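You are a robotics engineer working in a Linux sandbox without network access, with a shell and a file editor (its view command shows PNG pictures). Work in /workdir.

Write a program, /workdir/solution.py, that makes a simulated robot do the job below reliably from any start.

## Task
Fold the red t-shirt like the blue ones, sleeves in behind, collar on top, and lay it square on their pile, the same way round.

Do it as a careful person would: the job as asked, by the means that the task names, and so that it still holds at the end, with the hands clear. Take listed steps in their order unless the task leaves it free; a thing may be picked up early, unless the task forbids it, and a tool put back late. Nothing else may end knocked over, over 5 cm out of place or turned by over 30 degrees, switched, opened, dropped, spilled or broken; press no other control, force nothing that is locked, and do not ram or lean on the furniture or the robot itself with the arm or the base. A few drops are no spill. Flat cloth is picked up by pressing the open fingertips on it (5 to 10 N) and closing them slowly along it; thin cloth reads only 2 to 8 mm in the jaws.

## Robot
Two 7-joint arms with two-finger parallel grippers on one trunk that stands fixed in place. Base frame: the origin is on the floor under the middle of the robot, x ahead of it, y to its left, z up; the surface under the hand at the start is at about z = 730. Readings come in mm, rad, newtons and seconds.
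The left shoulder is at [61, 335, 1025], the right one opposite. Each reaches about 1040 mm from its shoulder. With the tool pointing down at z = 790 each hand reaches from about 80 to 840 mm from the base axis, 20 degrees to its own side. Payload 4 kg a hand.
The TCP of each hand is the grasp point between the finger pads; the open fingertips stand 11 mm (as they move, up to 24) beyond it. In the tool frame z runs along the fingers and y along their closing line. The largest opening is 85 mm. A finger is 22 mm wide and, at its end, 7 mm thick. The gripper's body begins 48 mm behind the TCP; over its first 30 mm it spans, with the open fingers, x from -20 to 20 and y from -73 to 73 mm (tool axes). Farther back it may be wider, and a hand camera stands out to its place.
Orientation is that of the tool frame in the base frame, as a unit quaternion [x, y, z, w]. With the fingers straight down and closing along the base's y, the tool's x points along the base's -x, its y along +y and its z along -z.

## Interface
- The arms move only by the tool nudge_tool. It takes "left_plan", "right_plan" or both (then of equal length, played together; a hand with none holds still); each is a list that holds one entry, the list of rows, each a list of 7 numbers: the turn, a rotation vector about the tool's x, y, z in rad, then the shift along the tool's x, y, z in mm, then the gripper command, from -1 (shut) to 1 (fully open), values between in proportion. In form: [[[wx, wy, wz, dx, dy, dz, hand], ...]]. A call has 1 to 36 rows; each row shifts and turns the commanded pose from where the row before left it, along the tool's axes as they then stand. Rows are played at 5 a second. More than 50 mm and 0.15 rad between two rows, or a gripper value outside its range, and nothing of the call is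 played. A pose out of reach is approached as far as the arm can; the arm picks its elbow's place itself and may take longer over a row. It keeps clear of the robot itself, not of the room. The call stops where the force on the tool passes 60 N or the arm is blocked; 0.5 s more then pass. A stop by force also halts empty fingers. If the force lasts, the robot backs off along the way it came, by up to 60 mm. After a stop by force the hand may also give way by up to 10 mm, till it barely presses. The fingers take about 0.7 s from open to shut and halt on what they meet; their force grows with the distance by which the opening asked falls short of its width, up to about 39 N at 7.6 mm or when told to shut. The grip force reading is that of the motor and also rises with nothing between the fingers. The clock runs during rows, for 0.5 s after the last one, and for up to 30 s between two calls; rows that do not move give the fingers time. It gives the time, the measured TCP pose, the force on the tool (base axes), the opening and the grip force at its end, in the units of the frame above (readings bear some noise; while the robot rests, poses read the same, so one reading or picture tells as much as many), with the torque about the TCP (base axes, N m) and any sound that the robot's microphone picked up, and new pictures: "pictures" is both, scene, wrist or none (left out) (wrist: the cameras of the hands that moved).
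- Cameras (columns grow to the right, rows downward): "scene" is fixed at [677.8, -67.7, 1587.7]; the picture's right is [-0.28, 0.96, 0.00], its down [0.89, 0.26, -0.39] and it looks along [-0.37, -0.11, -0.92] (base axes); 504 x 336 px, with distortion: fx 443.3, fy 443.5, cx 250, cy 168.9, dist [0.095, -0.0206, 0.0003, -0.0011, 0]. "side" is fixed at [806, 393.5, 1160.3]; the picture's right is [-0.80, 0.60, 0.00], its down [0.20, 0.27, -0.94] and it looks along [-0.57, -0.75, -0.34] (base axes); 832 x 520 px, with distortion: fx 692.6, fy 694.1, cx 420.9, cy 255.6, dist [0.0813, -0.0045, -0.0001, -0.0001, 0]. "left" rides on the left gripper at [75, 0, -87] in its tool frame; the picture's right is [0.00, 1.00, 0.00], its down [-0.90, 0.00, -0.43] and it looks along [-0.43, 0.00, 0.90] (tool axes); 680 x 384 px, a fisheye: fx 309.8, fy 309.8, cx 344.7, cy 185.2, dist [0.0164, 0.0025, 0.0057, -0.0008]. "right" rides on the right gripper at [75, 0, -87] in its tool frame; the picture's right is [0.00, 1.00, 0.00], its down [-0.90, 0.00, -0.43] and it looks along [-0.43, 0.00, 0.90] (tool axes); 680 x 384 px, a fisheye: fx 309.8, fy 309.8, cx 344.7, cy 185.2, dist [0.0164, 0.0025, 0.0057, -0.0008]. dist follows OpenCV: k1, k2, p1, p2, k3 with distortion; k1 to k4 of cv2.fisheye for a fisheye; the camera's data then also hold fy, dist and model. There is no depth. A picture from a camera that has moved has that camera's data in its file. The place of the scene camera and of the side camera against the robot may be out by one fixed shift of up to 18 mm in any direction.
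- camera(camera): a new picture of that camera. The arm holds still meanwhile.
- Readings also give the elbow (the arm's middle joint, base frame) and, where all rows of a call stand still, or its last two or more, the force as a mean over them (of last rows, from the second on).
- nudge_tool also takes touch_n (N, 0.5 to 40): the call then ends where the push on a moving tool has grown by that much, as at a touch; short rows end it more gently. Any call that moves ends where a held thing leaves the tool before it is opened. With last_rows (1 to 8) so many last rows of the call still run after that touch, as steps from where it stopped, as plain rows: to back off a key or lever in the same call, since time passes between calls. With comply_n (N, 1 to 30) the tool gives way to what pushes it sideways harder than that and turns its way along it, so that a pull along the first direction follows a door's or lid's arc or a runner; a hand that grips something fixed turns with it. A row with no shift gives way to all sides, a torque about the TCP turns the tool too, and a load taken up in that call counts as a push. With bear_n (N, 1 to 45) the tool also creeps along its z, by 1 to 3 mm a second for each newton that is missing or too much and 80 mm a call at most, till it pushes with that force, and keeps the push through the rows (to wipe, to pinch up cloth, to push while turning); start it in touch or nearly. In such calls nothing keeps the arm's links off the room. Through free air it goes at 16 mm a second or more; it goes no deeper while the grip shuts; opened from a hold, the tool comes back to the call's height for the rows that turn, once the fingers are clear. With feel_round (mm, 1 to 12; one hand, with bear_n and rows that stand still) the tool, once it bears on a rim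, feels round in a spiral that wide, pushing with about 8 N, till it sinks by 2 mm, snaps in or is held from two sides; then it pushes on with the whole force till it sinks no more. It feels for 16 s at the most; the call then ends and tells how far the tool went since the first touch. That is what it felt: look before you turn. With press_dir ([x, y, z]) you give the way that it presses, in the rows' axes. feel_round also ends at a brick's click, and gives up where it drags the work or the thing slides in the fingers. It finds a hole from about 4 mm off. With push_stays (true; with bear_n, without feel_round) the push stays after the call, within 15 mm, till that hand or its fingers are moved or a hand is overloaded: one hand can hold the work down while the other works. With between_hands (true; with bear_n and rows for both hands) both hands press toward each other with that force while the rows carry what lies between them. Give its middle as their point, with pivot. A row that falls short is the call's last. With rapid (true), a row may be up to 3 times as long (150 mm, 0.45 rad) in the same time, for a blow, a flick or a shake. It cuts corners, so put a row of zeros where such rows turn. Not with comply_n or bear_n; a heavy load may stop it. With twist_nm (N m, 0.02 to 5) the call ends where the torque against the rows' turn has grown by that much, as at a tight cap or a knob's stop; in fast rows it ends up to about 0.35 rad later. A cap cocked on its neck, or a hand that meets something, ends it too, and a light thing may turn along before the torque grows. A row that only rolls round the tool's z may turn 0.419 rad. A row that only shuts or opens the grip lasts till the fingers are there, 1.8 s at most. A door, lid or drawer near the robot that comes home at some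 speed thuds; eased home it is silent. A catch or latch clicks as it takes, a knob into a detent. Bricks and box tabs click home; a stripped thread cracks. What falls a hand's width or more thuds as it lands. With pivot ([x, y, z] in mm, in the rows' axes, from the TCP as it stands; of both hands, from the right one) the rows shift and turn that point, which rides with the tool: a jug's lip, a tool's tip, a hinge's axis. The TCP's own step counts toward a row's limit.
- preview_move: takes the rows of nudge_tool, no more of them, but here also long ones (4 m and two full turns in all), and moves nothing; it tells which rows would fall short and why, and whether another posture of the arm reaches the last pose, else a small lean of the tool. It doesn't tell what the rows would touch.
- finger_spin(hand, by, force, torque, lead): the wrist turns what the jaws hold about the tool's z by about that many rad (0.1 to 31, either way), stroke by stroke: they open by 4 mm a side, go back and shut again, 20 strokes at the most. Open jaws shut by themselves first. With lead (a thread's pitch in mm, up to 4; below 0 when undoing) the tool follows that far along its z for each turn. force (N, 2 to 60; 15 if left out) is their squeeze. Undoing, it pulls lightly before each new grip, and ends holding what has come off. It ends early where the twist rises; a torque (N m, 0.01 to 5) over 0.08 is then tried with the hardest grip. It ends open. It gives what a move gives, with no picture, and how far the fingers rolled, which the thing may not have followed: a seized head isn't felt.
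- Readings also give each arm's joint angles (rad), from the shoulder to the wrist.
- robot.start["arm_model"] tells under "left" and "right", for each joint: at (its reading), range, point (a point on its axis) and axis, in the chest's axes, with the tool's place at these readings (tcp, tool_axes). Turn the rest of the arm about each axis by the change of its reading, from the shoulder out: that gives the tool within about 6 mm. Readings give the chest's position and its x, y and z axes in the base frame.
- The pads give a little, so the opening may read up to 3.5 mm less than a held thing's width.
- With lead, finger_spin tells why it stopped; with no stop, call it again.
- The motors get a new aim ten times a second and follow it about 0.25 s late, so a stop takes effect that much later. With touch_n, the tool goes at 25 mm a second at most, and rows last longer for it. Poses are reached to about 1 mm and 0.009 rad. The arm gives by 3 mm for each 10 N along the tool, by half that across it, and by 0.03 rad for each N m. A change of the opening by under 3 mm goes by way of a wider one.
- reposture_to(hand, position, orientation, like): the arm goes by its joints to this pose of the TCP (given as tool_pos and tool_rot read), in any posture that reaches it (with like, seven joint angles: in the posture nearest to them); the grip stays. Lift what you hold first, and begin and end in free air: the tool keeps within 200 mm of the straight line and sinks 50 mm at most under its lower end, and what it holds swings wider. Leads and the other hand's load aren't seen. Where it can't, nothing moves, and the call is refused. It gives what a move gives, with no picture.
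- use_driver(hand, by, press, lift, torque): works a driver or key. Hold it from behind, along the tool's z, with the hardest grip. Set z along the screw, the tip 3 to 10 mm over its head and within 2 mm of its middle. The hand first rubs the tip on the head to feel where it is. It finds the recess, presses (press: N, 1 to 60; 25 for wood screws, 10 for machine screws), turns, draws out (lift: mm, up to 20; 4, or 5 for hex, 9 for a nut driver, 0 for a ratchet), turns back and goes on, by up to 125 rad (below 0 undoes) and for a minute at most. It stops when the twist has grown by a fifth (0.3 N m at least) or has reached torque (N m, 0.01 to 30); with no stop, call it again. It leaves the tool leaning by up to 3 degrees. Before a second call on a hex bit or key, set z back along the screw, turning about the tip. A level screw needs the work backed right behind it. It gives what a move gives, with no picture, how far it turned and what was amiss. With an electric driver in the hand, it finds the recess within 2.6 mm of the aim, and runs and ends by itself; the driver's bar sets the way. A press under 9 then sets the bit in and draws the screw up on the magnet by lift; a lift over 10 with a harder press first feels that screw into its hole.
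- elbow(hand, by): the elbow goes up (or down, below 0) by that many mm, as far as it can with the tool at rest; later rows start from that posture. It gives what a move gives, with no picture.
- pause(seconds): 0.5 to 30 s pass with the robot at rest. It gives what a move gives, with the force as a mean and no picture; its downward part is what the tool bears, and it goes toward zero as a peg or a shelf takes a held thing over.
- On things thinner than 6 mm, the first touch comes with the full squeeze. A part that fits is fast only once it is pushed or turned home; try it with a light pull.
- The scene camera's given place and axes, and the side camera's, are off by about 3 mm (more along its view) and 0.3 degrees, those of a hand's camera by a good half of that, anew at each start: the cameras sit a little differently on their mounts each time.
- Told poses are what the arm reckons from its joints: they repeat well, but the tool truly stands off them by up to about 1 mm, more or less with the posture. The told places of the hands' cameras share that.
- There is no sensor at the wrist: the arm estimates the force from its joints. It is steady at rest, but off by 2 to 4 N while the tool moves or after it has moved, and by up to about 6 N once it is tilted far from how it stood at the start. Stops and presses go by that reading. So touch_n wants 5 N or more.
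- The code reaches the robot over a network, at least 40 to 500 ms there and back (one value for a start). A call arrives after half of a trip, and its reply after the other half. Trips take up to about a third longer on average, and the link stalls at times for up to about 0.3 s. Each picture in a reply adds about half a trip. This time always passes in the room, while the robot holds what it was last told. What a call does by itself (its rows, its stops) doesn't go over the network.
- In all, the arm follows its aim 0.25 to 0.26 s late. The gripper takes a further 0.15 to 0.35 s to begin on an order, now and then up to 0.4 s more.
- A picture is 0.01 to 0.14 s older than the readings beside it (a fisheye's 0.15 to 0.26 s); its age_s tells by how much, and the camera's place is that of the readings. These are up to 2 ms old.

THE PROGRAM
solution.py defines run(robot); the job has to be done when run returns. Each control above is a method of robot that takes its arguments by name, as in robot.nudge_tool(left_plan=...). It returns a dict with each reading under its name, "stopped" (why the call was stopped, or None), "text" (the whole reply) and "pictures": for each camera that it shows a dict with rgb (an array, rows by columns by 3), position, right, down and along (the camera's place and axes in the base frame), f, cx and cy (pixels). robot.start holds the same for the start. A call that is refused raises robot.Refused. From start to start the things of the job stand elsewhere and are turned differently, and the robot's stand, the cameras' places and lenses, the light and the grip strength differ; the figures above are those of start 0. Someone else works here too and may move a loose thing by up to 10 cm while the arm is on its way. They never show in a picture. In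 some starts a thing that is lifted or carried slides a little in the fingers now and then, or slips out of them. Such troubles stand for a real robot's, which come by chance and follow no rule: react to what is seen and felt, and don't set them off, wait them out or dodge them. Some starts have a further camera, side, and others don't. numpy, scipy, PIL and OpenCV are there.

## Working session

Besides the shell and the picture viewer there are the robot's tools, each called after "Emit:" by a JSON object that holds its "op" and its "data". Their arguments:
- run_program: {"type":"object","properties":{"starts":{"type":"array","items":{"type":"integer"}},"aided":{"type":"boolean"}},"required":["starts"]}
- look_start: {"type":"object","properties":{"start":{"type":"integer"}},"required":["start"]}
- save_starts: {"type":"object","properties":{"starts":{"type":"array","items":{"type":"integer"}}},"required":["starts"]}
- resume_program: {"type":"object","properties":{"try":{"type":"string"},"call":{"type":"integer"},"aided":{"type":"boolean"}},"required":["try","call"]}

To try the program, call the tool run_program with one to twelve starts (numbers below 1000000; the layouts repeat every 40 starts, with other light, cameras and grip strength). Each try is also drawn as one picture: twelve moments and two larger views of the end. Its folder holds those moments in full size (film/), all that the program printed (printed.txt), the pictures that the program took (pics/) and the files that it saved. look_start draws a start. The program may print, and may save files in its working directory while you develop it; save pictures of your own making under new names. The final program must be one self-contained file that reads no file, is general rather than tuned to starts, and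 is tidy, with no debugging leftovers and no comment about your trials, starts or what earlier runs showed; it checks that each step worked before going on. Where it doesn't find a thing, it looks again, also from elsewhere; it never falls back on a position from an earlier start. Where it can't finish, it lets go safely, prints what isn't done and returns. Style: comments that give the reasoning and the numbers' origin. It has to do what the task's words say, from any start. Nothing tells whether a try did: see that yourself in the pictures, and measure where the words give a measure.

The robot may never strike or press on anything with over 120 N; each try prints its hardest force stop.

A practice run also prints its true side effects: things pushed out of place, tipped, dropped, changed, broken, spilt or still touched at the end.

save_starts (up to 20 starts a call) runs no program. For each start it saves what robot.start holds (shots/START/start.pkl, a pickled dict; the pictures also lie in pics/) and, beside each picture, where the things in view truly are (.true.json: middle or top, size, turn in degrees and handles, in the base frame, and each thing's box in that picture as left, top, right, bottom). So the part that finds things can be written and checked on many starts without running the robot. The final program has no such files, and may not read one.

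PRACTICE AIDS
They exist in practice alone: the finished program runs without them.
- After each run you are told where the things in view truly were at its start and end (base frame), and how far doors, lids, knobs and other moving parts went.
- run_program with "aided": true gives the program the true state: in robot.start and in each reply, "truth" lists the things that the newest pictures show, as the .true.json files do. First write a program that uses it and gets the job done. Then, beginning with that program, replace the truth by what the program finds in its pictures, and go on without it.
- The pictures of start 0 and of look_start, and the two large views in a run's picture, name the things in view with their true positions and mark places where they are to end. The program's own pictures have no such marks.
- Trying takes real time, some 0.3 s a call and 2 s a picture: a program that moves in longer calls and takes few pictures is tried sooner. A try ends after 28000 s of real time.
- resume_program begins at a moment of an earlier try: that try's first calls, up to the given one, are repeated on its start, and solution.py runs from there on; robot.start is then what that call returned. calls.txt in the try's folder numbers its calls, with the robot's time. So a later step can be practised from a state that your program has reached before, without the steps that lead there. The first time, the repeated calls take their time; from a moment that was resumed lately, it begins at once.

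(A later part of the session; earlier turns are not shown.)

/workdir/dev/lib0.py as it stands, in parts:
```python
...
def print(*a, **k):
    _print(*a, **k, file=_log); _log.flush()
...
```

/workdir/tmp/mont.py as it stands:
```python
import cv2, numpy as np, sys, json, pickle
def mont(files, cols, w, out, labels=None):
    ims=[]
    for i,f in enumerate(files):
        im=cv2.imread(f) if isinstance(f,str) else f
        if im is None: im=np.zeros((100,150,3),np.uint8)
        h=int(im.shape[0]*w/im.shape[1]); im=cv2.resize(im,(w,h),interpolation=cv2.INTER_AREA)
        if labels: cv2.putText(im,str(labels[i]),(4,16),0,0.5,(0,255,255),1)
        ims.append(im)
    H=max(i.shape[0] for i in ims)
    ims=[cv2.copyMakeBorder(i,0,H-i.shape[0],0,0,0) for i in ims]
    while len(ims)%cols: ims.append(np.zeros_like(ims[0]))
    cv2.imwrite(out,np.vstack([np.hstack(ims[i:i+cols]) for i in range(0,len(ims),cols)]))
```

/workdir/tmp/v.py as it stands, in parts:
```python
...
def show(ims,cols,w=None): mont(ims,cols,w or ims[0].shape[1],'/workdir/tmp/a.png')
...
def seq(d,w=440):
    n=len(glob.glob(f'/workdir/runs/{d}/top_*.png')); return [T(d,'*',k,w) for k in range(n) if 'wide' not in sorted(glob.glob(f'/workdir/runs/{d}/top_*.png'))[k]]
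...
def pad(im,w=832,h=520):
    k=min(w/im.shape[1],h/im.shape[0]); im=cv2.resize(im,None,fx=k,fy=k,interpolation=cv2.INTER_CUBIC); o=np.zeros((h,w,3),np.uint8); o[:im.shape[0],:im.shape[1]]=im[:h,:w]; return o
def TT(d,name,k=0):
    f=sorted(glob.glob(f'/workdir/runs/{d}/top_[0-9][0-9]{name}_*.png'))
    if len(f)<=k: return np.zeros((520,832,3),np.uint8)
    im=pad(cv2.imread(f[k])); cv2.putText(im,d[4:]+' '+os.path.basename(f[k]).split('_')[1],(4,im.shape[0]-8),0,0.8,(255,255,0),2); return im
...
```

```bash
cd /workdir && cat > tmp/t2.py <<'E'
import sys
exec(open('/workdir/tmp/v.py').read())
d=sys.argv[1]
S=[]
for f in sorted(glob.glob(f'/workdir/runs/{d}/snap_*.png')):
    im=cv2.imread(f)
    if im.shape[1]>800: x,y,w,h=eval(sys.argv[2]); im=im[y:y+h,x:x+w]
    S.append(pad(im,500,400))
O=[pad(cv2.imread(f)[50:290,30:330],500,400) for f in sorted(glob.glob(f'/workdir/runs/{d}/top_*onpile*.png'))]
Bx=[pad(cv2.imread(f),500,400) for f in sorted(glob.glob(f'/workdir/runs/{d}/top_*box*.png'))][-2:]
show(Bx+O+S,4,480)
E
python3 tmp/t2.py 030_start138 "(330,70,500,400)"; grep -A70 "STEP lay_on_pile" runs/030_start138/log.txt | grep -v " l19 \|truth" | cut -c1-170
```

```text
STEP lay_on_pile
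  #63 nudge t=205.7 real=3212 L(377,160,15) r31 l16 o54.1 F1 sw25 R(493,-36,15) r31 l16 o54.1 F2 sw62 ey-236
  #64 nudge t=210.4 real=3338 L(379,154,9) r30 l16 o6.4 F11 sw32 R(489,-30,10) r31 l16 o8.8 F10 sw64 ey-235
  #65 nudge t=215.3 real=3450 L(233,-240,272) r1 l0 o5.1 F4 sw5 R(235,-453,279) r1 l1 o8.3 F4 sw37 ey-317
   snap hang [[288, -253, 958], [278, -396, 977], [284, -304, 977], [258, -402, 981], [333, -351, 931]] 1039.0
  #67 nudge t=219.0 real=3516 L(431,-239,60) r0 l27 o5.1 F2 sw43 R(436,-454,60) r1 l21 o8.3 F5 sw6 ey-393
  #68 nudge t=221.9 real=3557 L(431,-238,188) r0 l27 o51.2 F2 sw33 R(437,-454,189) r1 l20 o50.9 F3 sw16 ey-333
   snap laid [[487, -263, 774], [483, -396, 785], [483, -302, 793], [460, -401, 788], [548, -347, 772]] 828.0
pile (419.9-348.1j) 0.5
SEE box (395.8-350.7j) 1.5 332.4 288.5 sticks [9.7 2.8 3.7] print off (50-12.9j) 100.0
PACKET misfit 191.8 [-47.9+1.7j -43.2-1.j   -5.2-3.8j  -0.4-6.5j] mends 0
STEP lay_end_anew
MEND 1 [np.complex128(81.56088952716992+105.30704421850646j), np.complex128(108.03004666880155-106.69295578149358j)] [np.complex128(143.5526580810547+106j), np.complex128
  #75 nudge t=239.2 real=3592 L(501,-243,49) r1 l6 o39.7 F3 sw10 R(528,-456,49) r0 l0 o40.3 F2 sw9 ey-412
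  #76 nudge t=243.0 real=3661 L(503,-245,48) r1 l7 o6.7 F9 sw10 R(529,-453,46) r1 l0 o8.0 F8 sw10 ey-412
  #77 nudge t=247.1 real=3721 L(561,-243,47) r0 l12 o3.5 F5 sw10 R(563,-454,48) r1 l0 o7.2 F9 sw9 ey-411
  #78 nudge t=249.6 real=3756 L(562,-241,173) r1 l15 o36.8 F1 sw9 R(562,-454,176) r1 l0 o37.1 F3 sw7 ey-395
   snap relaid [[491, -265, 771], [495, -401, 781], [441, -431, 781], [460, -344, 774], [608, -350, 758]] 828.0
pile (419.9-348.1j) 0.5
SEE box (429.5-350.8j) 1.6 365.1 283.1 sticks [6.  2.2 2.6] print off (33.9-6.9j) 97.8
PACKET misfit 94.1 [ 1.7-0.5j  7.3+2.1j 11.8-7.8j 17.4-5.1j] mends 1
STEP lay_end_anew
MEND 1 [np.complex128(148.72321789689613+100.17566269171745j), np.complex128(147.19345223085725-111.82433730828248j)] [np.complex128(143.5526580810547+106j), np.complex12
  #84 nudge t=266.9 real=3786 L(568,-246,47) r-49 l12 o40.0 F1 sw16 R(568,-458,49) r0 l1 o40.0 F2 sw11 ey-410
  #85 nudge t=270.7 real=3841 L(568,-252,46) r-49 l12 o8.0 F9 sw14 R(569,-456,44) r0 l1 o8.0 F8 sw11 ey-411
  #86 nudge t=275.0 real=3901 L(563,-244,47) r-49 l12 o4.0 F4 sw13 R(563,-452,46) r0 l1 o6.7 F4 sw10 ey-407
  #87 nudge t=276.6 real=3918 L(565,-241,172) r-49 l16 o37.1 F0 sw16 R(563,-453,176) r0 l2 o36.8 F2 sw8 ey-392
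   snap relaid [[491, -265, 771], [496, -402, 781], [431, -435, 782], [457, -322, 779], [608, -342, 758]] 832.0
pile (419.9-348.1j) 0.5
SEE box (431.3-346.8j) 1.4 364.9 291.3 sticks [9.4 2.6 3.1] print off (36-3.7j) 84.2
PACKET misfit 99.9 [ 4. +6.8j  8.5+1.3j 14.2+1.2j 18.7-4.3j] mends 2
STEP lay_end_anew
MEND 1 [np.complex128(139.60777911635824+110.12264842714642j), np.complex128(150.4810450448705-101.87735157285348j)] [np.complex128(143.5526580810547+106j), np.complex128
  #93 nudge t=292.6 real=3948 L(557,-237,49) r-49 l10 o39.7 F2 sw34 R(572,-449,48) r0 l0 o40.3 F1 sw13 ey-411
  #94 nudge t=296.5 real=4000 L(560,-242,45) r-49 l11 o8.0 F7 sw33 R(573,-447,43) r1 l1 o5.6 F7 sw15 ey-414
  #95 nudge t=300.7 real=4057 L(561,-245,47) r-49 l11 o4.0 F4 sw31 R(564,-454,46) r1 l0 o3.5 F3 sw12 ey-413
  #96 nudge t=302.1 real=4075 L(563,-243,171) r-49 l15 o36.8 F2 sw30 R(564,-454,177) r0 l0 o36.8 F1 sw11 ey-399
   snap relaid [[493, -266, 771], [497, -403, 781], [431, -434, 784], [455, -305, 784], [610, -349, 760]] 836.0
pile (419.9-348.1j) 0.5
SEE box (434.3-344.2j) 1.5 362.7 296.6 sticks [9.2 2.9 4. ] print off (43.6-0.2j) 77.2
PACKET misfit 121.1 [ 5.8+12.2j 10.7 +1.4j 18.2 +6.2j 23.1 -4.6j] mends 3
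STEP lay_end_anew
MEND 1 [np.complex128(134.04658956037574+115.11368447920255j), np.complex128(157.71585442124046-96.8863155207974j)] [np.complex128(143.5526580810547+106j), np.complex128(
  #103 nudge t=320.9 real=4105 L(553,-232,49) r-49 l8 o40.0 F2 sw8 R(579,-443,47) r1 l0 o40.0 F3 sw12 ey-408
  #104 nudge t=324.7 real=4150 L(552,-237,45) r-49 l9 o8.8 F8 sw9 R(580,-439,44) r1 l0 o6.4 F10 sw13 ey-407
```

View /workdir/tmp/a.png

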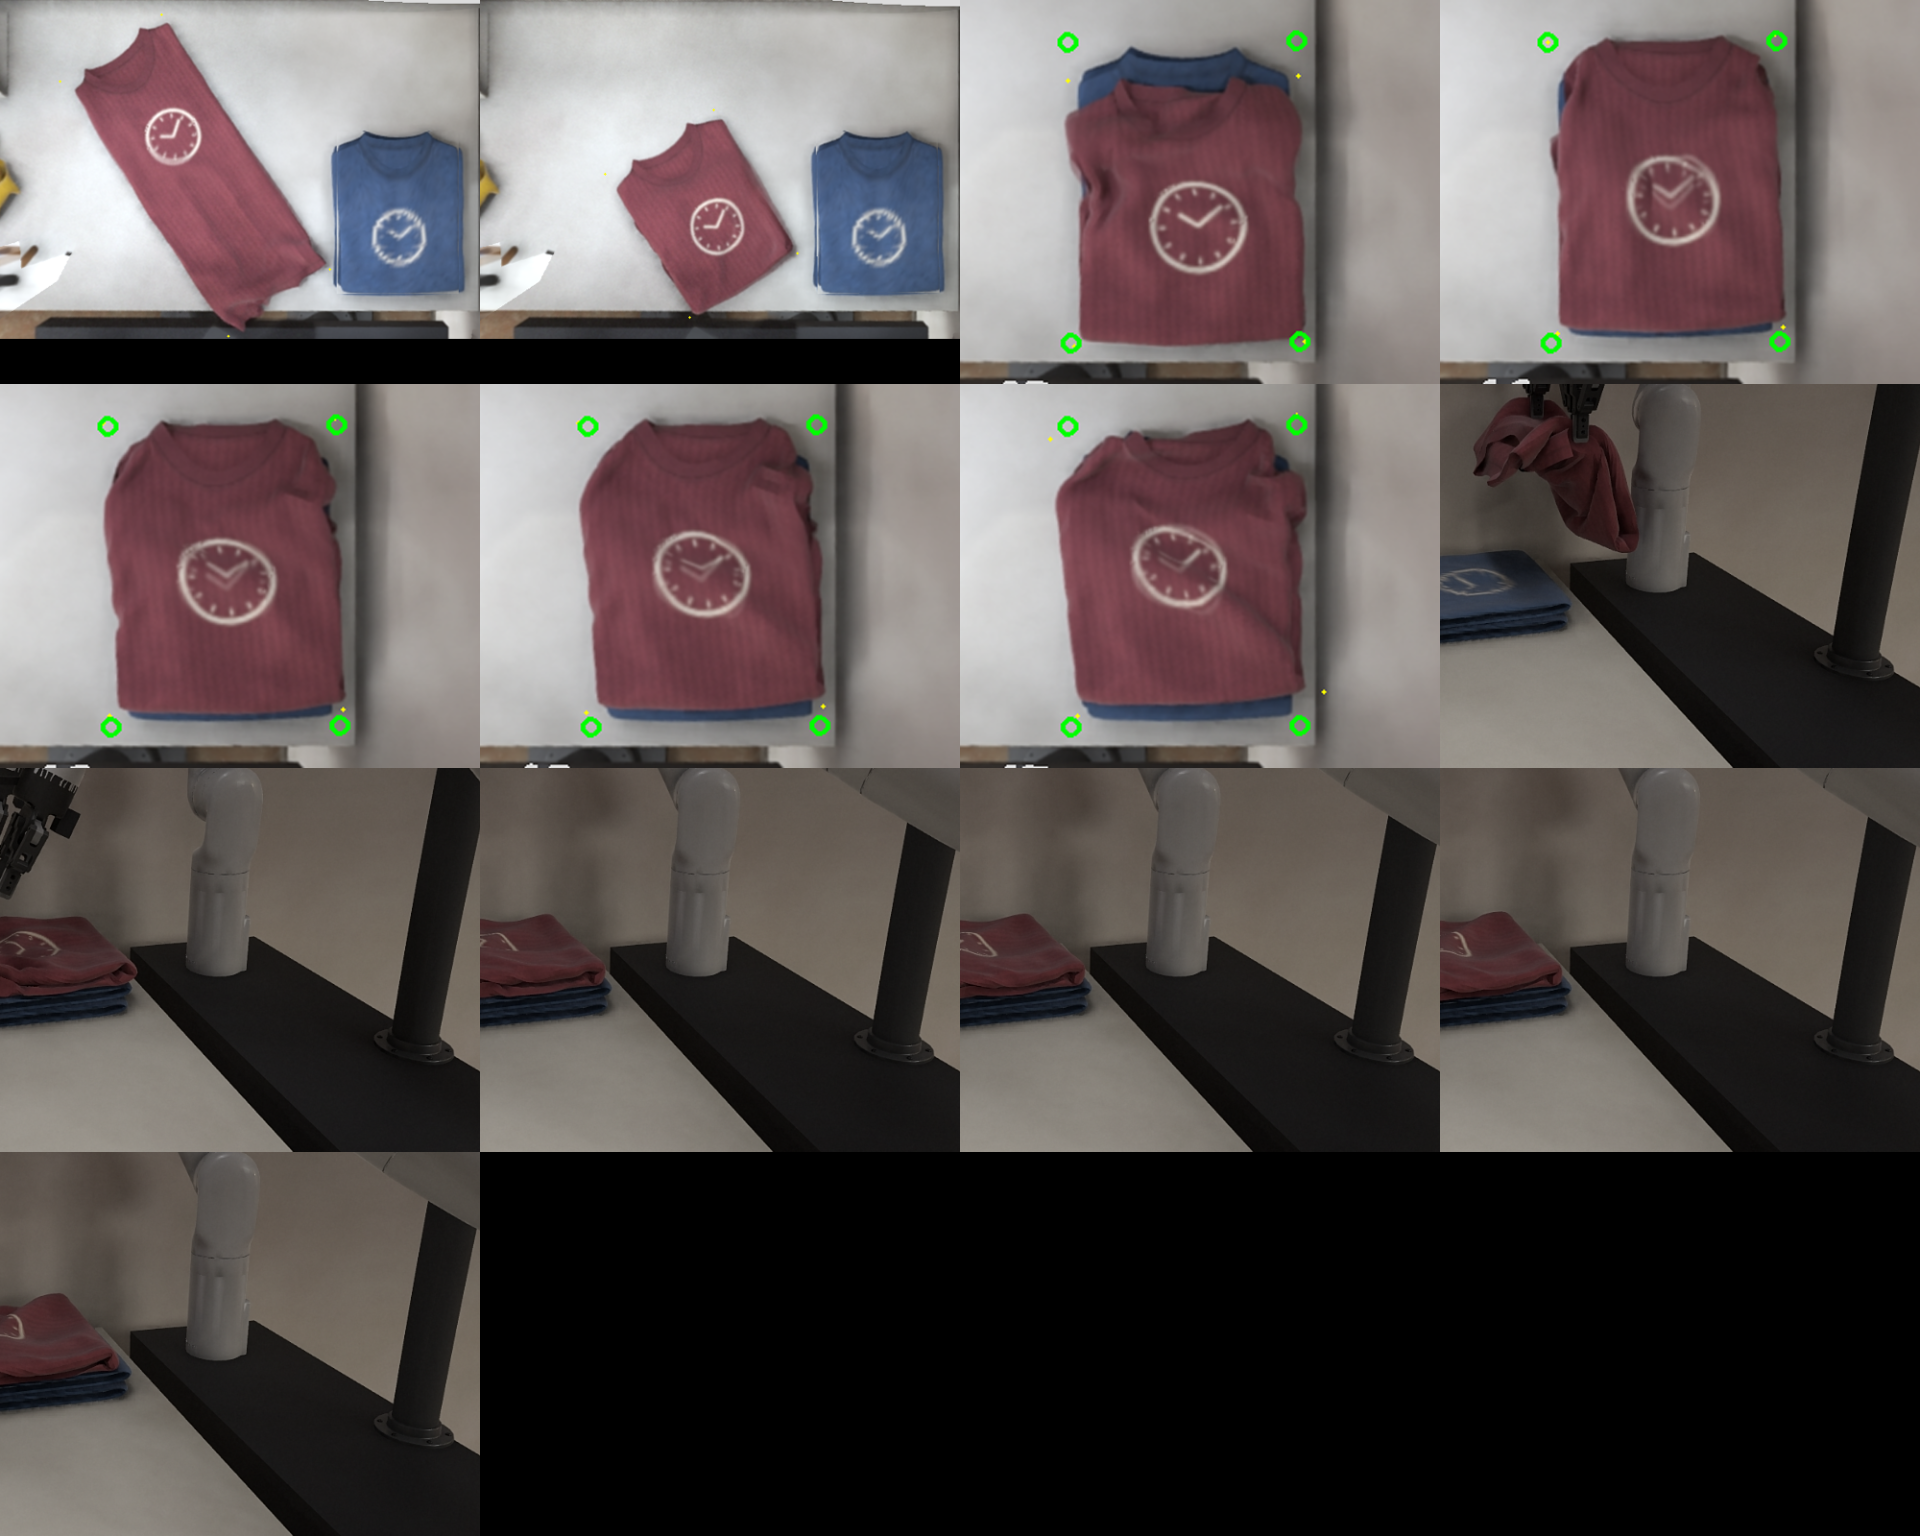

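```bash
cd /workdir && grep truth runs/030_start138/log.txt | awk '{print $NF}' | tr '\n' ' '; echo; grep truth runs/030_start129/log.txt | awk '{print $NF}' | tr '\n' ' '; cat > tmp/t3.py <<'E'
exec(open('/workdir/tmp/v.py').read())
ims=[]
for f in sorted(glob.glob('/workdir/runs/030_start138/snap_*.png'))[:3]: ims.append(pad(cv2.imread(f)[60:330,100:532],832,520))
for f in sorted(glob.glob('/workdir/runs/030_start129/snap_*.png'))[:3]:
    im=cv2.imread(f); print(im.shape); ims.append(pad(im[60:360,200:680] if im.shape[1]>800 else im))
ims+=[pad(cv2.imread(f)[50:290,30:330]) for f in sorted(glob.glob('/workdir/runs/030_start129/top_*onpile*.png'))[:2]]
ims+=[pad(cv2.imread(f)) for f in sorted(glob.glob('/workdir/runs/030_start129/top_*box*.png'))[-1:]]
show(ims,3,620)
E
python3 tmp/t3.py
```

```text
842.0 842.0 842.0 842.0 842.0 842.0 1082.0 915.0 802.0 802.0 771.0 771.0 771.0 771.0 828.0 828.0 828.0 828.0 832.0 832.0 836.0 836.0 836.0 836.0 
842.0 842.0 842.0 842.0 842.0 842.0 1088.0 917.0 798.0 798.0 751.0 751.0 770.0 770.0 770.0 770.0 832.0 832.0 822.0 822.0 831.0 831.0 845.0 845.0 846.0 846.0 (520, 832, 3)
(520, 832, 3)
(520, 832, 3)
```

View /workdir/tmp/a.png

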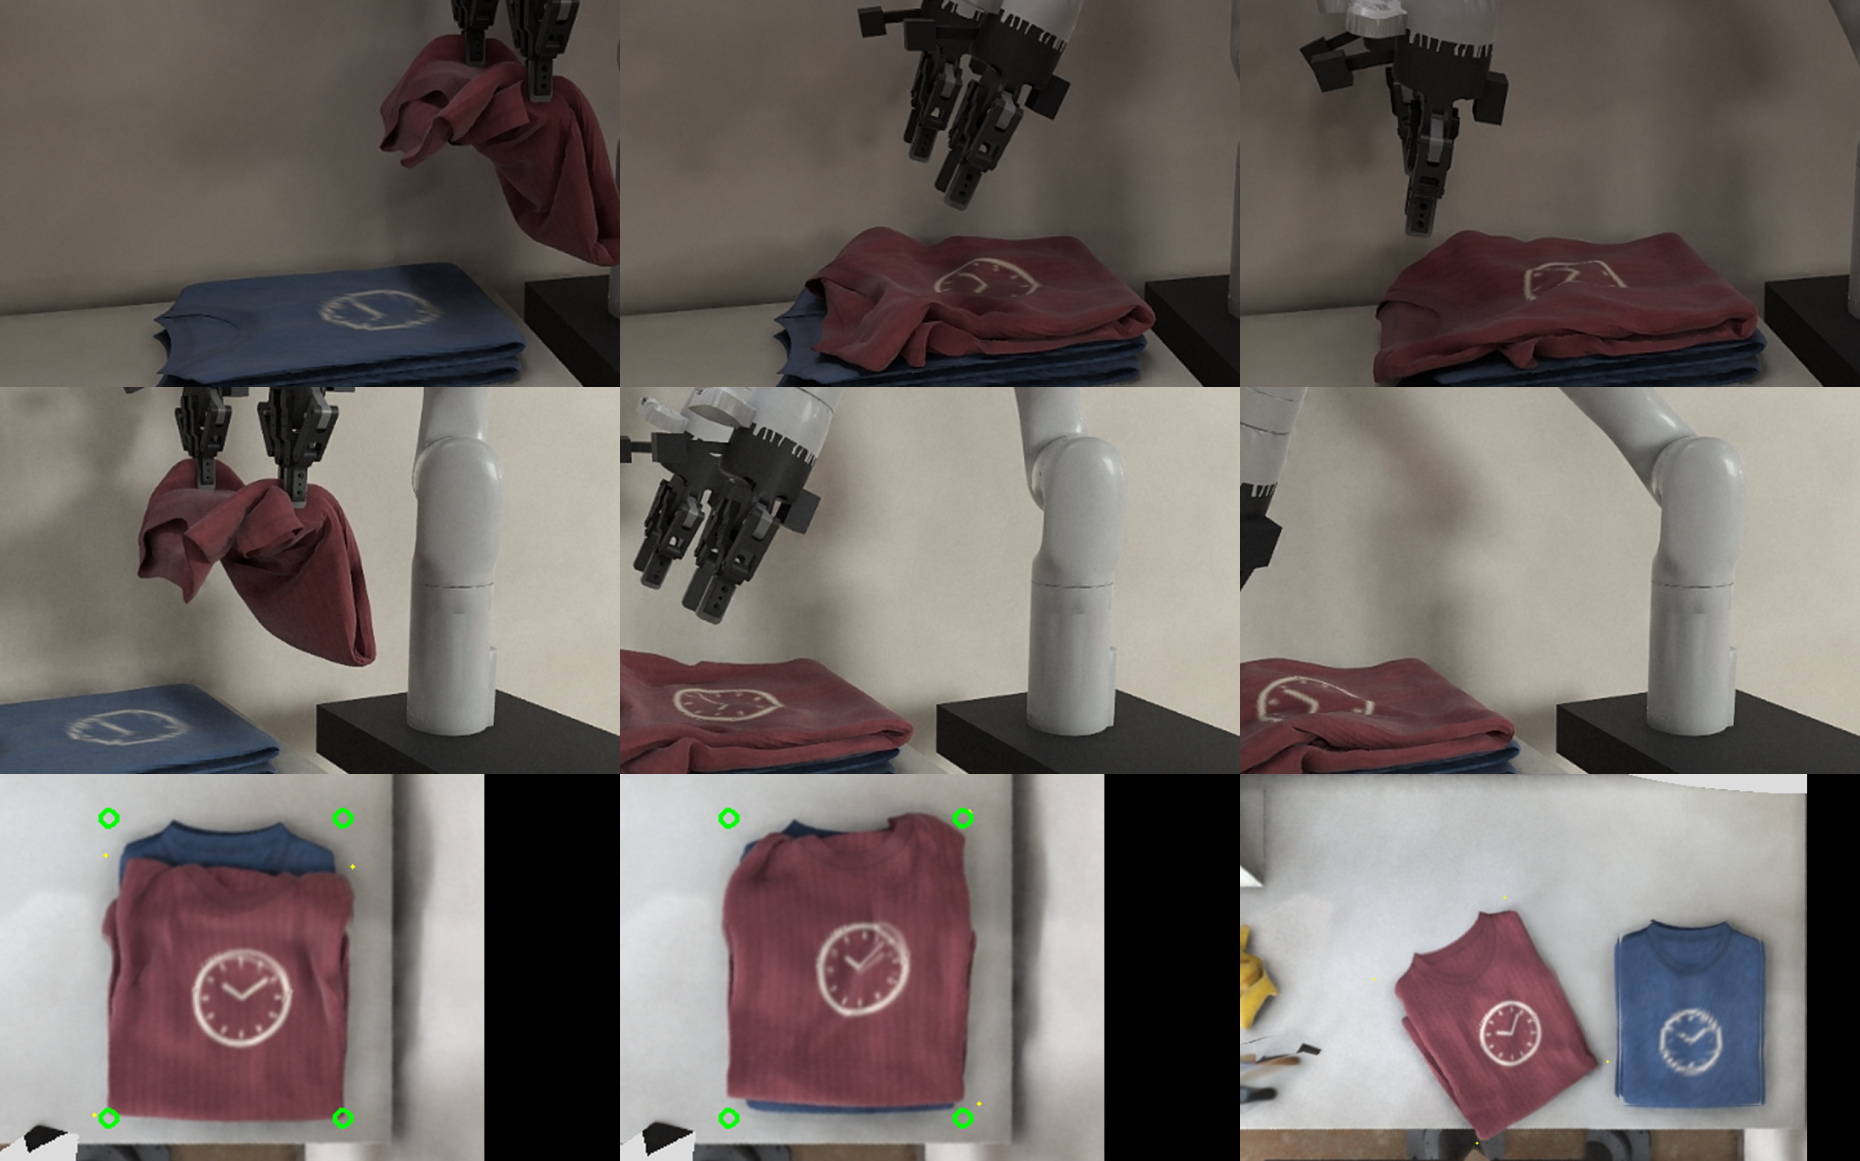

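```bash
cd /workdir && cat > tmp/t4.py <<'E'
import sys
exec(open('/workdir/tmp/v.py').read())
ims=[]
for s in sys.argv[2:]:
    d=glob.glob(f'/workdir/runs/{int(sys.argv[1]):03d}_start{s}')[0].split('/')[-1]
    q=seq(d,380)[1:6]; ims+=q+[np.zeros_like(q[0])]*(5-len(q))
show(ims,5,380)
E
python3 tmp/t4.py 30 120 133 148 154 157 127; grep -h "corner flat" runs/030_start{120,133,148,154,157,127}/log.txt | tr '\n' ' '; sed -n '/#36 /,/#64 /p' runs/030_start120/log.txt | grep -v TIGHT | cut -c1-220
```

```text
   corner flat 0.0 off 0.0 turn -0.0    corner flat 81.2 off 62.0 turn 9.0    corner flat 0.0 off 84.8 turn -9.1    corner flat 0.0 off 0.0 turn -0.0    corner flat 62.5 off 25.9 turn 3.4    corner flat 0.0 off 0.0 turn -0.0    corner flat 56.2 off 13.1 turn 3.9    corner flat 0.0 off 0.0 turn -0.0    corner flat 100.0 off 5.0 turn -0.1    corner flat 0.0 off 2.4 turn 1.0    corner flat 0.0 off 55.1 turn -12.1    corner flat 0.0 off 0.0 turn -0.0    corner flat 50.0 off 58.2 turn 5.5    corner flat 100.0 off 61.4 turn -0.3    corner flat 6.2 off 31.8 turn -7.4    corner flat 0.0 off 0.0 turn -0.0    corner flat 100.0 off 61.4 turn -0.2    corner flat 100.0 off 14.3 turn -5.0    corner flat 68.8 off 12.9 turn 17.8    corner flat 0.0 off 0.0 turn -0.0    corner flat 0.0 off 0.0 turn 0.0    corner flat 100.0 off 29.9 turn 0.5    corner flat 93.8 off 54.3 turn -2.5    corner flat 37.5 off 34.9 turn 10.6   #36 nudge t=127.6 real=1906 L(695,55,392) r-24 l22 o85.1 F4 sw18 R(665,-461,392) r-12 l19 o85.1 F1 sw16 ey-391
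     truth [[359, -333, 770], [697, -331, 732], [866, 127, 733], [372, 153, 731], [521, 271, 732]] 0.7 787.0
pile (519.5-466.9j) -1.5 direct
SEE box (614.4-24.7j) 0.5 541.5 639.4 sticks [26.6 20.7 34.4] print off (-123.4+98.8j) 89.7
   corner flat 81.2 off 62.0 turn 9.0
MATCH score 115.0 way 85.3 side -1 corner 0 shoulder (-71.2+200.2j) front 89.7 {'hem': 33, 'side': 92, 'armpit': 100, 'cuff': 100, 'sleeve': 100, 'shoulder': 100, 'neck': 100}
STEP turn_over
  #37 nudge t=133.3 real=1923 L(725,208,15) r-11 l0 o35.0 F2 sw16 R(700,-315,48) r85 l0 o35.3 F2 sw67 ey-390
  #38 nudge t=139.2 real=2034 L(727,207,5) r-11 l0 o7.2 F8 sw15 R(701,-315,4) r85 l0 o2.3 F7 sw68 ey-391
  #39 nudge t=145.6 real=2140 L(847,247,643) r-6 l62 o3.0 F5 sw9 R(847,-265,643) r5 l62 o2.3 F1 sw15 ey-330
  #40 nudge t=147.1 real=2159 L(848,251,643) r-6 l62 o3.0 F6 sw9 R(847,-269,644) r5 l62 o2.3 F2 sw16 ey-333
  #41 nudge t=148.7 real=2177 L(847,255,643) r-6 l62 o3.0 F6 sw9 R(847,-272,643) r5 l62 o2.3 F2 sw16 ey-335
  #42 nudge t=150.2 real=2194 L(848,258,643) r-6 l62 o3.0 F6 sw9 R(846,-278,643) r5 l62 o2.3 F2 sw17 ey-337
  #43 nudge t=151.8 real=2212 L(847,263,643) r-6 l62 o3.0 F6 sw10 R(847,-282,643) r6 l62 o2.3 F1 sw17 ey-339
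  #44 nudge t=153.3 real=2229 L(847,267,643) r-6 l62 o3.0 F5 sw10 R(847,-285,643) r5 l62 o2.3 F2 sw17 ey-340
  #45 nudge t=154.9 real=2248 L(847,270,643) r-7 l62 o3.0 F5 sw11 R(847,-289,644) r5 l62 o2.3 F2 sw17 ey-342
  #46 nudge t=156.5 real=2266 L(847,274,643) r-6 l62 o3.0 F6 sw11 R(847,-293,643) r5 l62 o2.3 F2 sw18 ey-345
  #47 nudge t=158.0 real=2284 L(847,279,643) r-6 l62 o3.0 F7 sw12 R(847,-297,644) r5 l62 o2.3 F2 sw18 ey-347
  #48 nudge t=159.6 real=2302 L(847,283,644) r-6 l62 o3.0 F7 sw12 R(847,-300,642) r5 l62 o2.3 F3 sw19 ey-350
  #49 nudge t=166.0 real=2382 L(366,156,31) r-30 l0 o3.0 F2 sw30 R(365,-337,50) r0 l0 o2.3 F2 sw24 ey-360
  #50 nudge t=168.2 real=2410 L(366,155,161) r-30 l0 o31.9 F2 sw25 R(365,-337,179) r0 l0 o32.3 F2 sw13 ey-349
  #51 nudge t=170.2 real=2416 L(390,56,392) r-40 l19 o85.1 F1 sw5 R(365,-337,179) r0 l0 o32.3 F2 sw14 ey-349
  #52 repos t=172.3 real=2418 L(390,55,391) r-40 l19 o85.1 F3 sw5 R(357,-454,393) r-22 l19 o32.3 F2 sw5 ey-291
  #53 nudge t=174.2 real=2422 L(389,56,392) r-40 l19 o85.1 F2 sw5 R(356,-453,392) r-22 l19 o85.1 F1 sw6 ey-291
     truth [[686, -326, 732], [346, -333, 767], [469, 187, 739], [787, 145, 731], [481, 296, 732]] 0.7 791.0
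  #54 nudge t=177.0 real=2427 L(694,55,392) r-24 l22 o85.1 F4 sw19 R(665,-460,393) r-12 l19 o85.1 F1 sw15 ey-389
     truth [[686, -326, 732], [346, -333, 767], [469, 187, 739], [787, 145, 731], [481, 296, 732]] 0.7 791.0
pile (520.4-468.1j) -1.2 direct
SEE box (578.9+1j) -1.5 475.3 646.5 sticks [33.4  4.5 30.6] print off (-581.4-15.9j) 0.0
   corner flat 0.0 off 84.8 turn -9.1
MATCH score 99.4 way 26.7 side -1 corner 0 shoulder (-71.2+200.2j) front 0.0 {'hem': 0, 'side': 26, 'armpit': 0, 'cuff': 100, 'sleeve': 100, 'shoulder': 100, 'neck': 80}
STEP open_out
  #55 nudge t=183.4 real=2439 L(505,652,369) r36 l0 o85.1 F3 sw7 R(409,312,11) r62 l4 o38.4 F3 sw38 ey5
  #56 nudge t=186.8 real=2461 L(505,652,369) r36 l0 o85.1 F2 sw7 R(409,314,13) r62 l4 o0.0 F7 sw38 ey5
SETBACK the right hand holds no cloth
  #57 nudge t=188.5 real=2472 L(505,652,369) r36 l0 o85.1 F4 sw7 R(411,313,193) r62 l12 o85.1 F2 sw40 ey-40
  #58 nudge t=191.1 real=2475 L(446,345,380) r-3 l10 o85.1 F2 sw6 R(411,313,193) r62 l12 o85.1 F2 sw41 ey-41
     > left hand out of reach, approached as far as the arm can: row 8 (row 8: the arm would meet the other arm; short by 35.0 mm and 0.087 rad)
SETBACK the left hand did not get to its place
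  #59 nudge t=194.6 real=2479 L(446,346,380) r-3 l10 o85.1 F3 sw6 R(411,313,200) r62 l12 o85.1 F2 sw75 ey19
  #60 nudge t=195.5 real=2480 L(446,346,380) r-3 l10 o85.1 F3 sw6 R(411,313,200) r62 l12 o85.1 F2 sw75 ey19
     > left hand out of reach, approached as far as the arm can: row 1 (row 1: the arm would meet the other arm; short by 42.0 mm and 0.087 rad)
SETBACK the left hand did not get to its place
  #61 elbow t=196.6 real=2481 L(446,346,380) r-3 l10 o85.1 F3 sw6 R(411,313,200) r62 l12 o85.1 F2 sw75 ey19
     > right hand out of reach, approached as far as the arm can: row 1
  #62 nudge t=197.5 real=2482 L(446,345,380) r-3 l10 o85.1 F2 sw6 R(411,313,201) r62 l12 o85.1 F1 sw78 ey18
  #63 nudge t=198.5 real=2485 L(446,346,380) r-3 l10 o85.1 F3 sw6 R(411,313,201) r62 l12 o85.1 F1 sw79 ey19
     > left hand out of reach, approached as far as the arm can: row 1 (row 1: the arm would meet the other arm; short by 42.0 mm and 0.087 rad)
SETBACK the left hand did not get to its place
  #64 elbow t=200.1 real=2487 L(446,346,380) r-3 l10 o85.1 F3 sw6 R(411,313,201) r62 l12 o85.1 F2 sw48 ey-0
```

View /workdir/tmp/a.png

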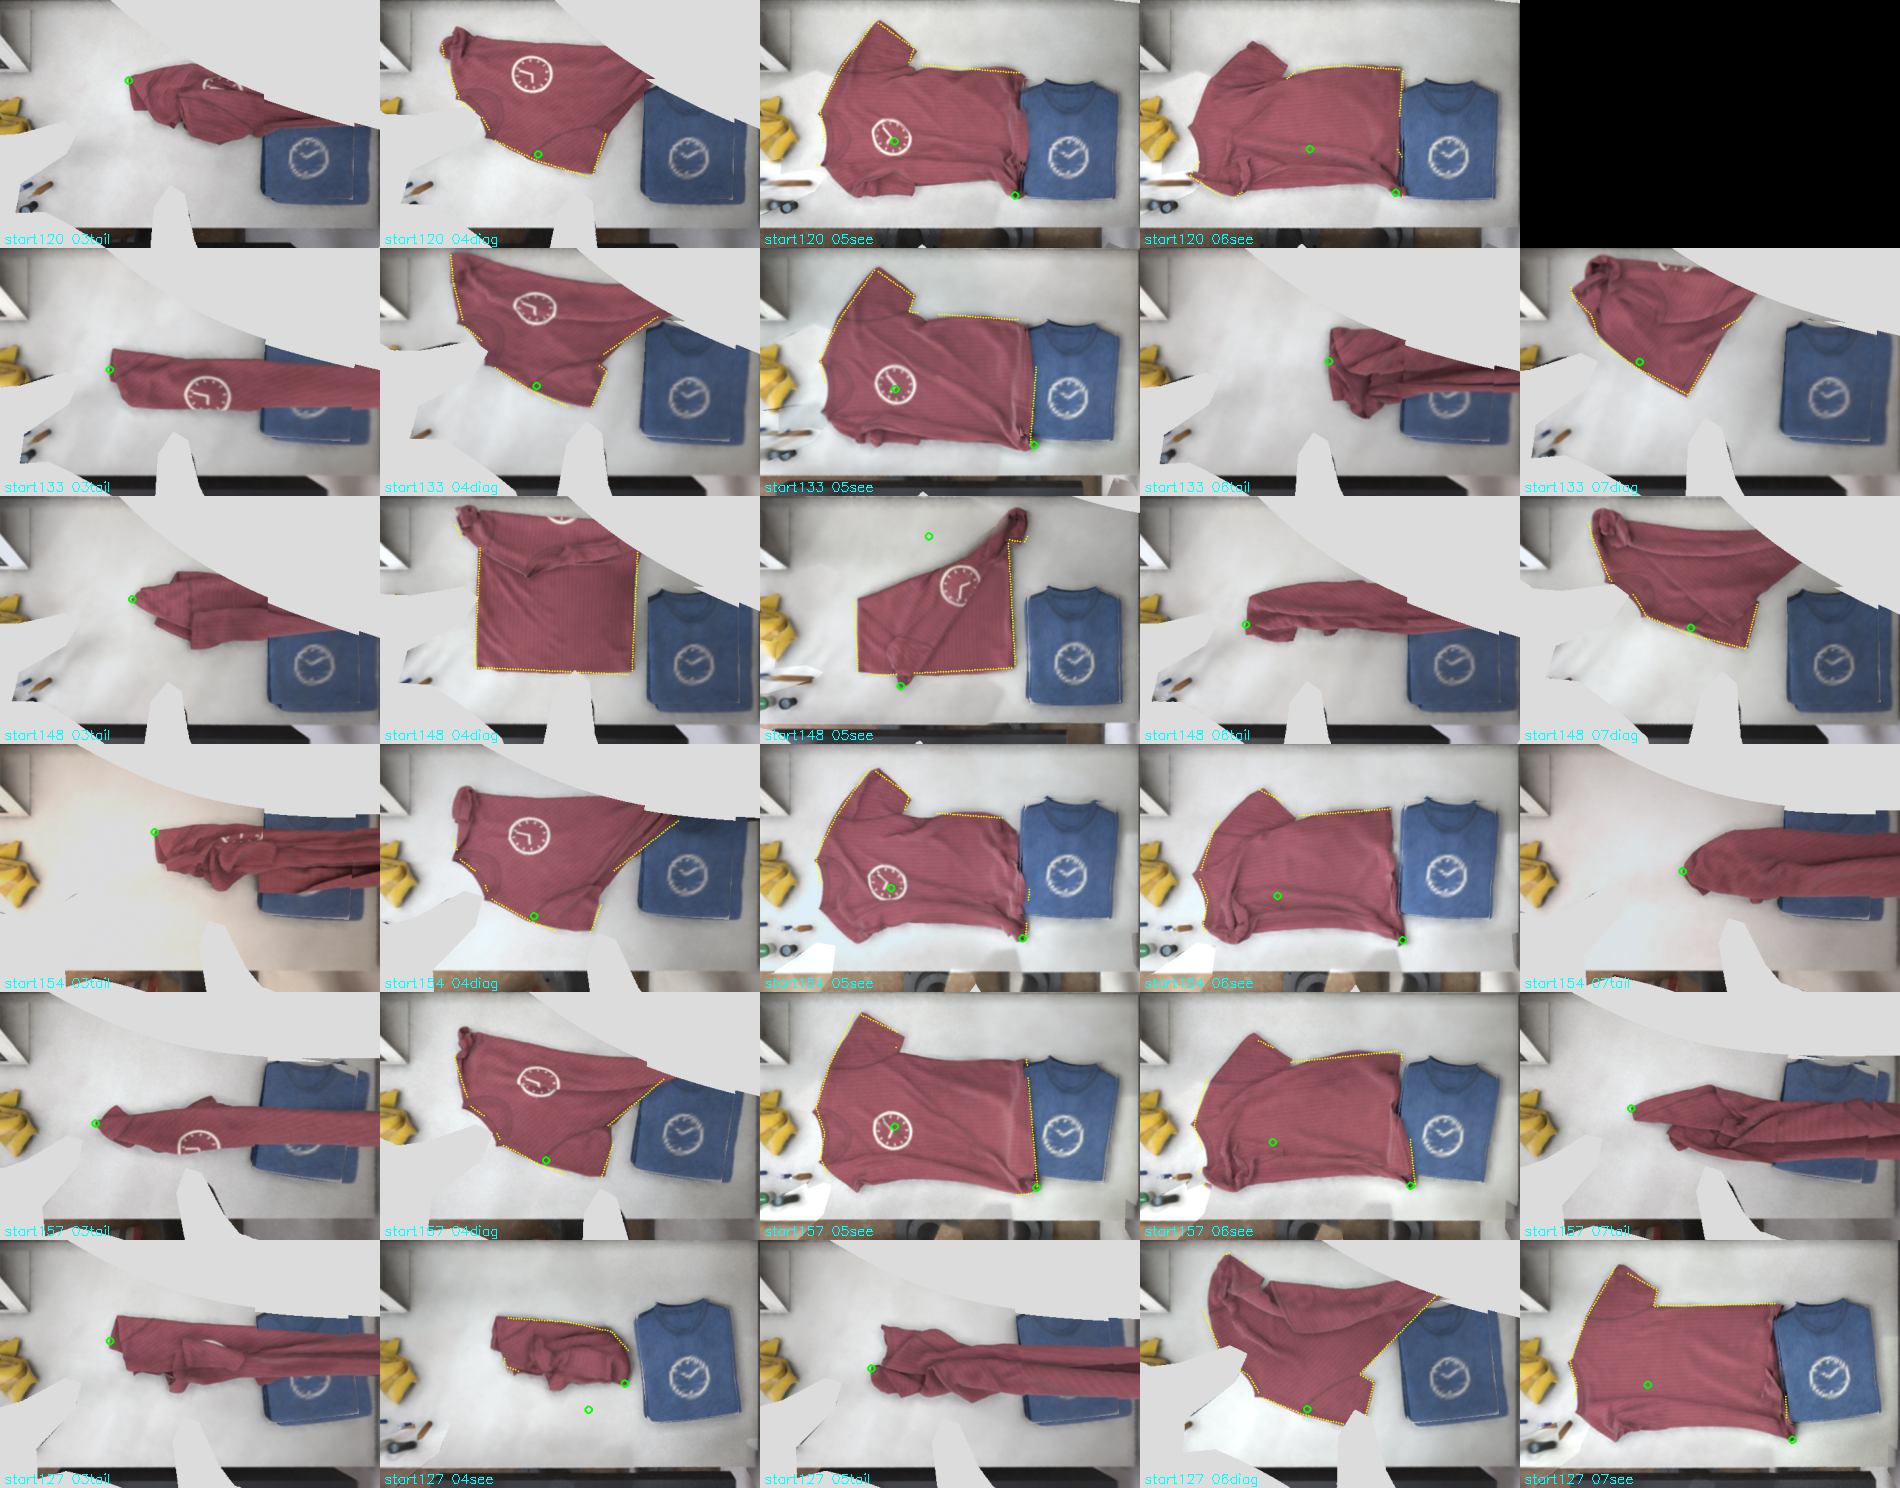

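```bash
cd /workdir && for d in runs/030_*; do python3 - $d <<'E'
import sys
L=open(sys.argv[1]+'/log.txt').read().split('\n'); out=''
for l in L:
    if l.startswith('STEP'): out+='\n   '+l.split()[1][:6]
    if 'TIGHT' in l: w=l.split(); out+=f" {float(w[1]):.0f}:{float(w[2])/10:.1f}"
    if l.startswith('J pinch'): out+=' u'+l.split()[5]
    if l.startswith('SEE') and float(l.split()[4])>600 and float(l.split()[5])<340: out+=' => '+' '.join(l.split()[4:6]+l.split()[-2:-1])
print(sys.argv[1],'\n'.join(x for x in out.split('\n') if ':' in x))
E
done; grep "bench near" runs/030_start120/log.txt; cat > tmp/t5.py <<'E'
exec(open('/workdir/tmp/v.py').read())
ims=[TT('030_start120','see',2)]
for s in (125,129,146): ims.append(TT(f'030_start{s}','see',{125:1,129:1,146:4}[s]))
ims+=[TT('030_start125','box',0),TT('030_start129','box',0),TT('030_start146','see',5),TT('030_start125','see',2),TT('030_start138','see',1)]
show(ims,3,620)
E
python3 tmp/t5.py
```

```text
runs/030_start120    open_o 552:4.0 560:3.5 568:4.8 576:5.9 584:6.7
   turn_o 520:1.4 528:1.9 536:1.2 544:0.9 552:1.8 560:0.8 568:1.9 576:2.8 584:4.1
runs/030_start122    open_o 550:0.5 558:1.0 566:1.5 574:2.3 582:2.0 590:3.9
runs/030_start125    open_o 552:2.5 560:3.0 568:3.5 576:4.3 584:4.9 592:6.9
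   fold_l u-614.0 583:2.4 591:1.8 599:1.7 607:2.6 615:2.6 623:1.8 631:3.5 639:3.8 647:6.0 => 669.4 300.0 (2.9-16.1j)
runs/030_start127    open_o 549:1.4 557:1.9 565:1.2 573:1.1 581:0.7 589:2.0 597:2.6 605:3.5 613:3.2 621:3.6
   turn_o 524:0.4 532:1.1 540:3.0 548:1.7 556:3.3
   turn_o 488:1.1 496:1.1 504:1.4 512:0.8 520:1.6 528:3.0 536:3.4 544:4.5
runs/030_start129    open_o 554:1.4 562:1.6 570:2.3 578:2.9 586:3.6 594:4.5
   fold_l u-622.9 596:0.1 604:0.5 612:0.7 620:0.4 628:1.0 636:1.7 644:2.2 652:3.3 => 690.5 290.6 (-1.2-19.9j)
runs/030_start133    open_o 551:2.0 559:2.6 567:3.8 575:4.6 583:5.2
   open_o 537:8.0 545:10.3 553:12.0
   open_o 552:0.1 560:1.1 568:0.9 576:1.6 584:2.8 592:4.0
runs/030_start137    open_o 543:4.5 551:6.3 559:7.4
runs/030_start138    open_o 550:1.5 558:1.6 566:2.5 574:3.2 582:4.3 590:6.2
   fold_l u-563.2 535:-0.3 543:0.3 551:0.8 559:0.6 567:1.6 575:2.3 583:2.3 591:3.9 => 684.8 273.0 (-5.5-6.9j)
runs/030_start146    open_o 548:3.2 556:3.5 564:5.3 572:6.7
   turn_o 494:0.9 502:0.7 510:0.5 518:1.1 526:0.8 534:0.7 542:0.8 550:1.8 558:1.8 566:2.2 574:2.9 582:3.3
   fold_l u-619.9 588:0.7 596:1.4 604:2.7 612:2.1 620:4.1 => 689.7 298.4 (-9.4-31.5j)
runs/030_start148    open_o 549:3.0 557:3.0 565:4.0 573:3.8 581:5.0 589:5.7 597:6.8
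   turn_o 445:2.1 453:1.2 461:2.3 469:2.2 477:2.2 485:3.2 493:3.6 501:4.3
runs/030_start154    open_o 547:0.9 555:1.9 563:2.6 571:4.8
   turn_o 510:-0.3 518:-0.1 526:-0.0 534:-0.6 542:0.1 550:0.3 558:0.2 566:1.1 574:2.6
   open_o 551:-0.2 559:0.7 567:1.9 575:1.8 583:3.8
runs/030_start157    open_o 550:1.4 558:1.2 566:1.1 574:2.0 582:1.9 590:4.4
   turn_o 555:-0.9 563:-0.2 571:0.9 579:1.8 587:2.1
bench near 246.0 back 946.0 right -686.0 left 312.9
```

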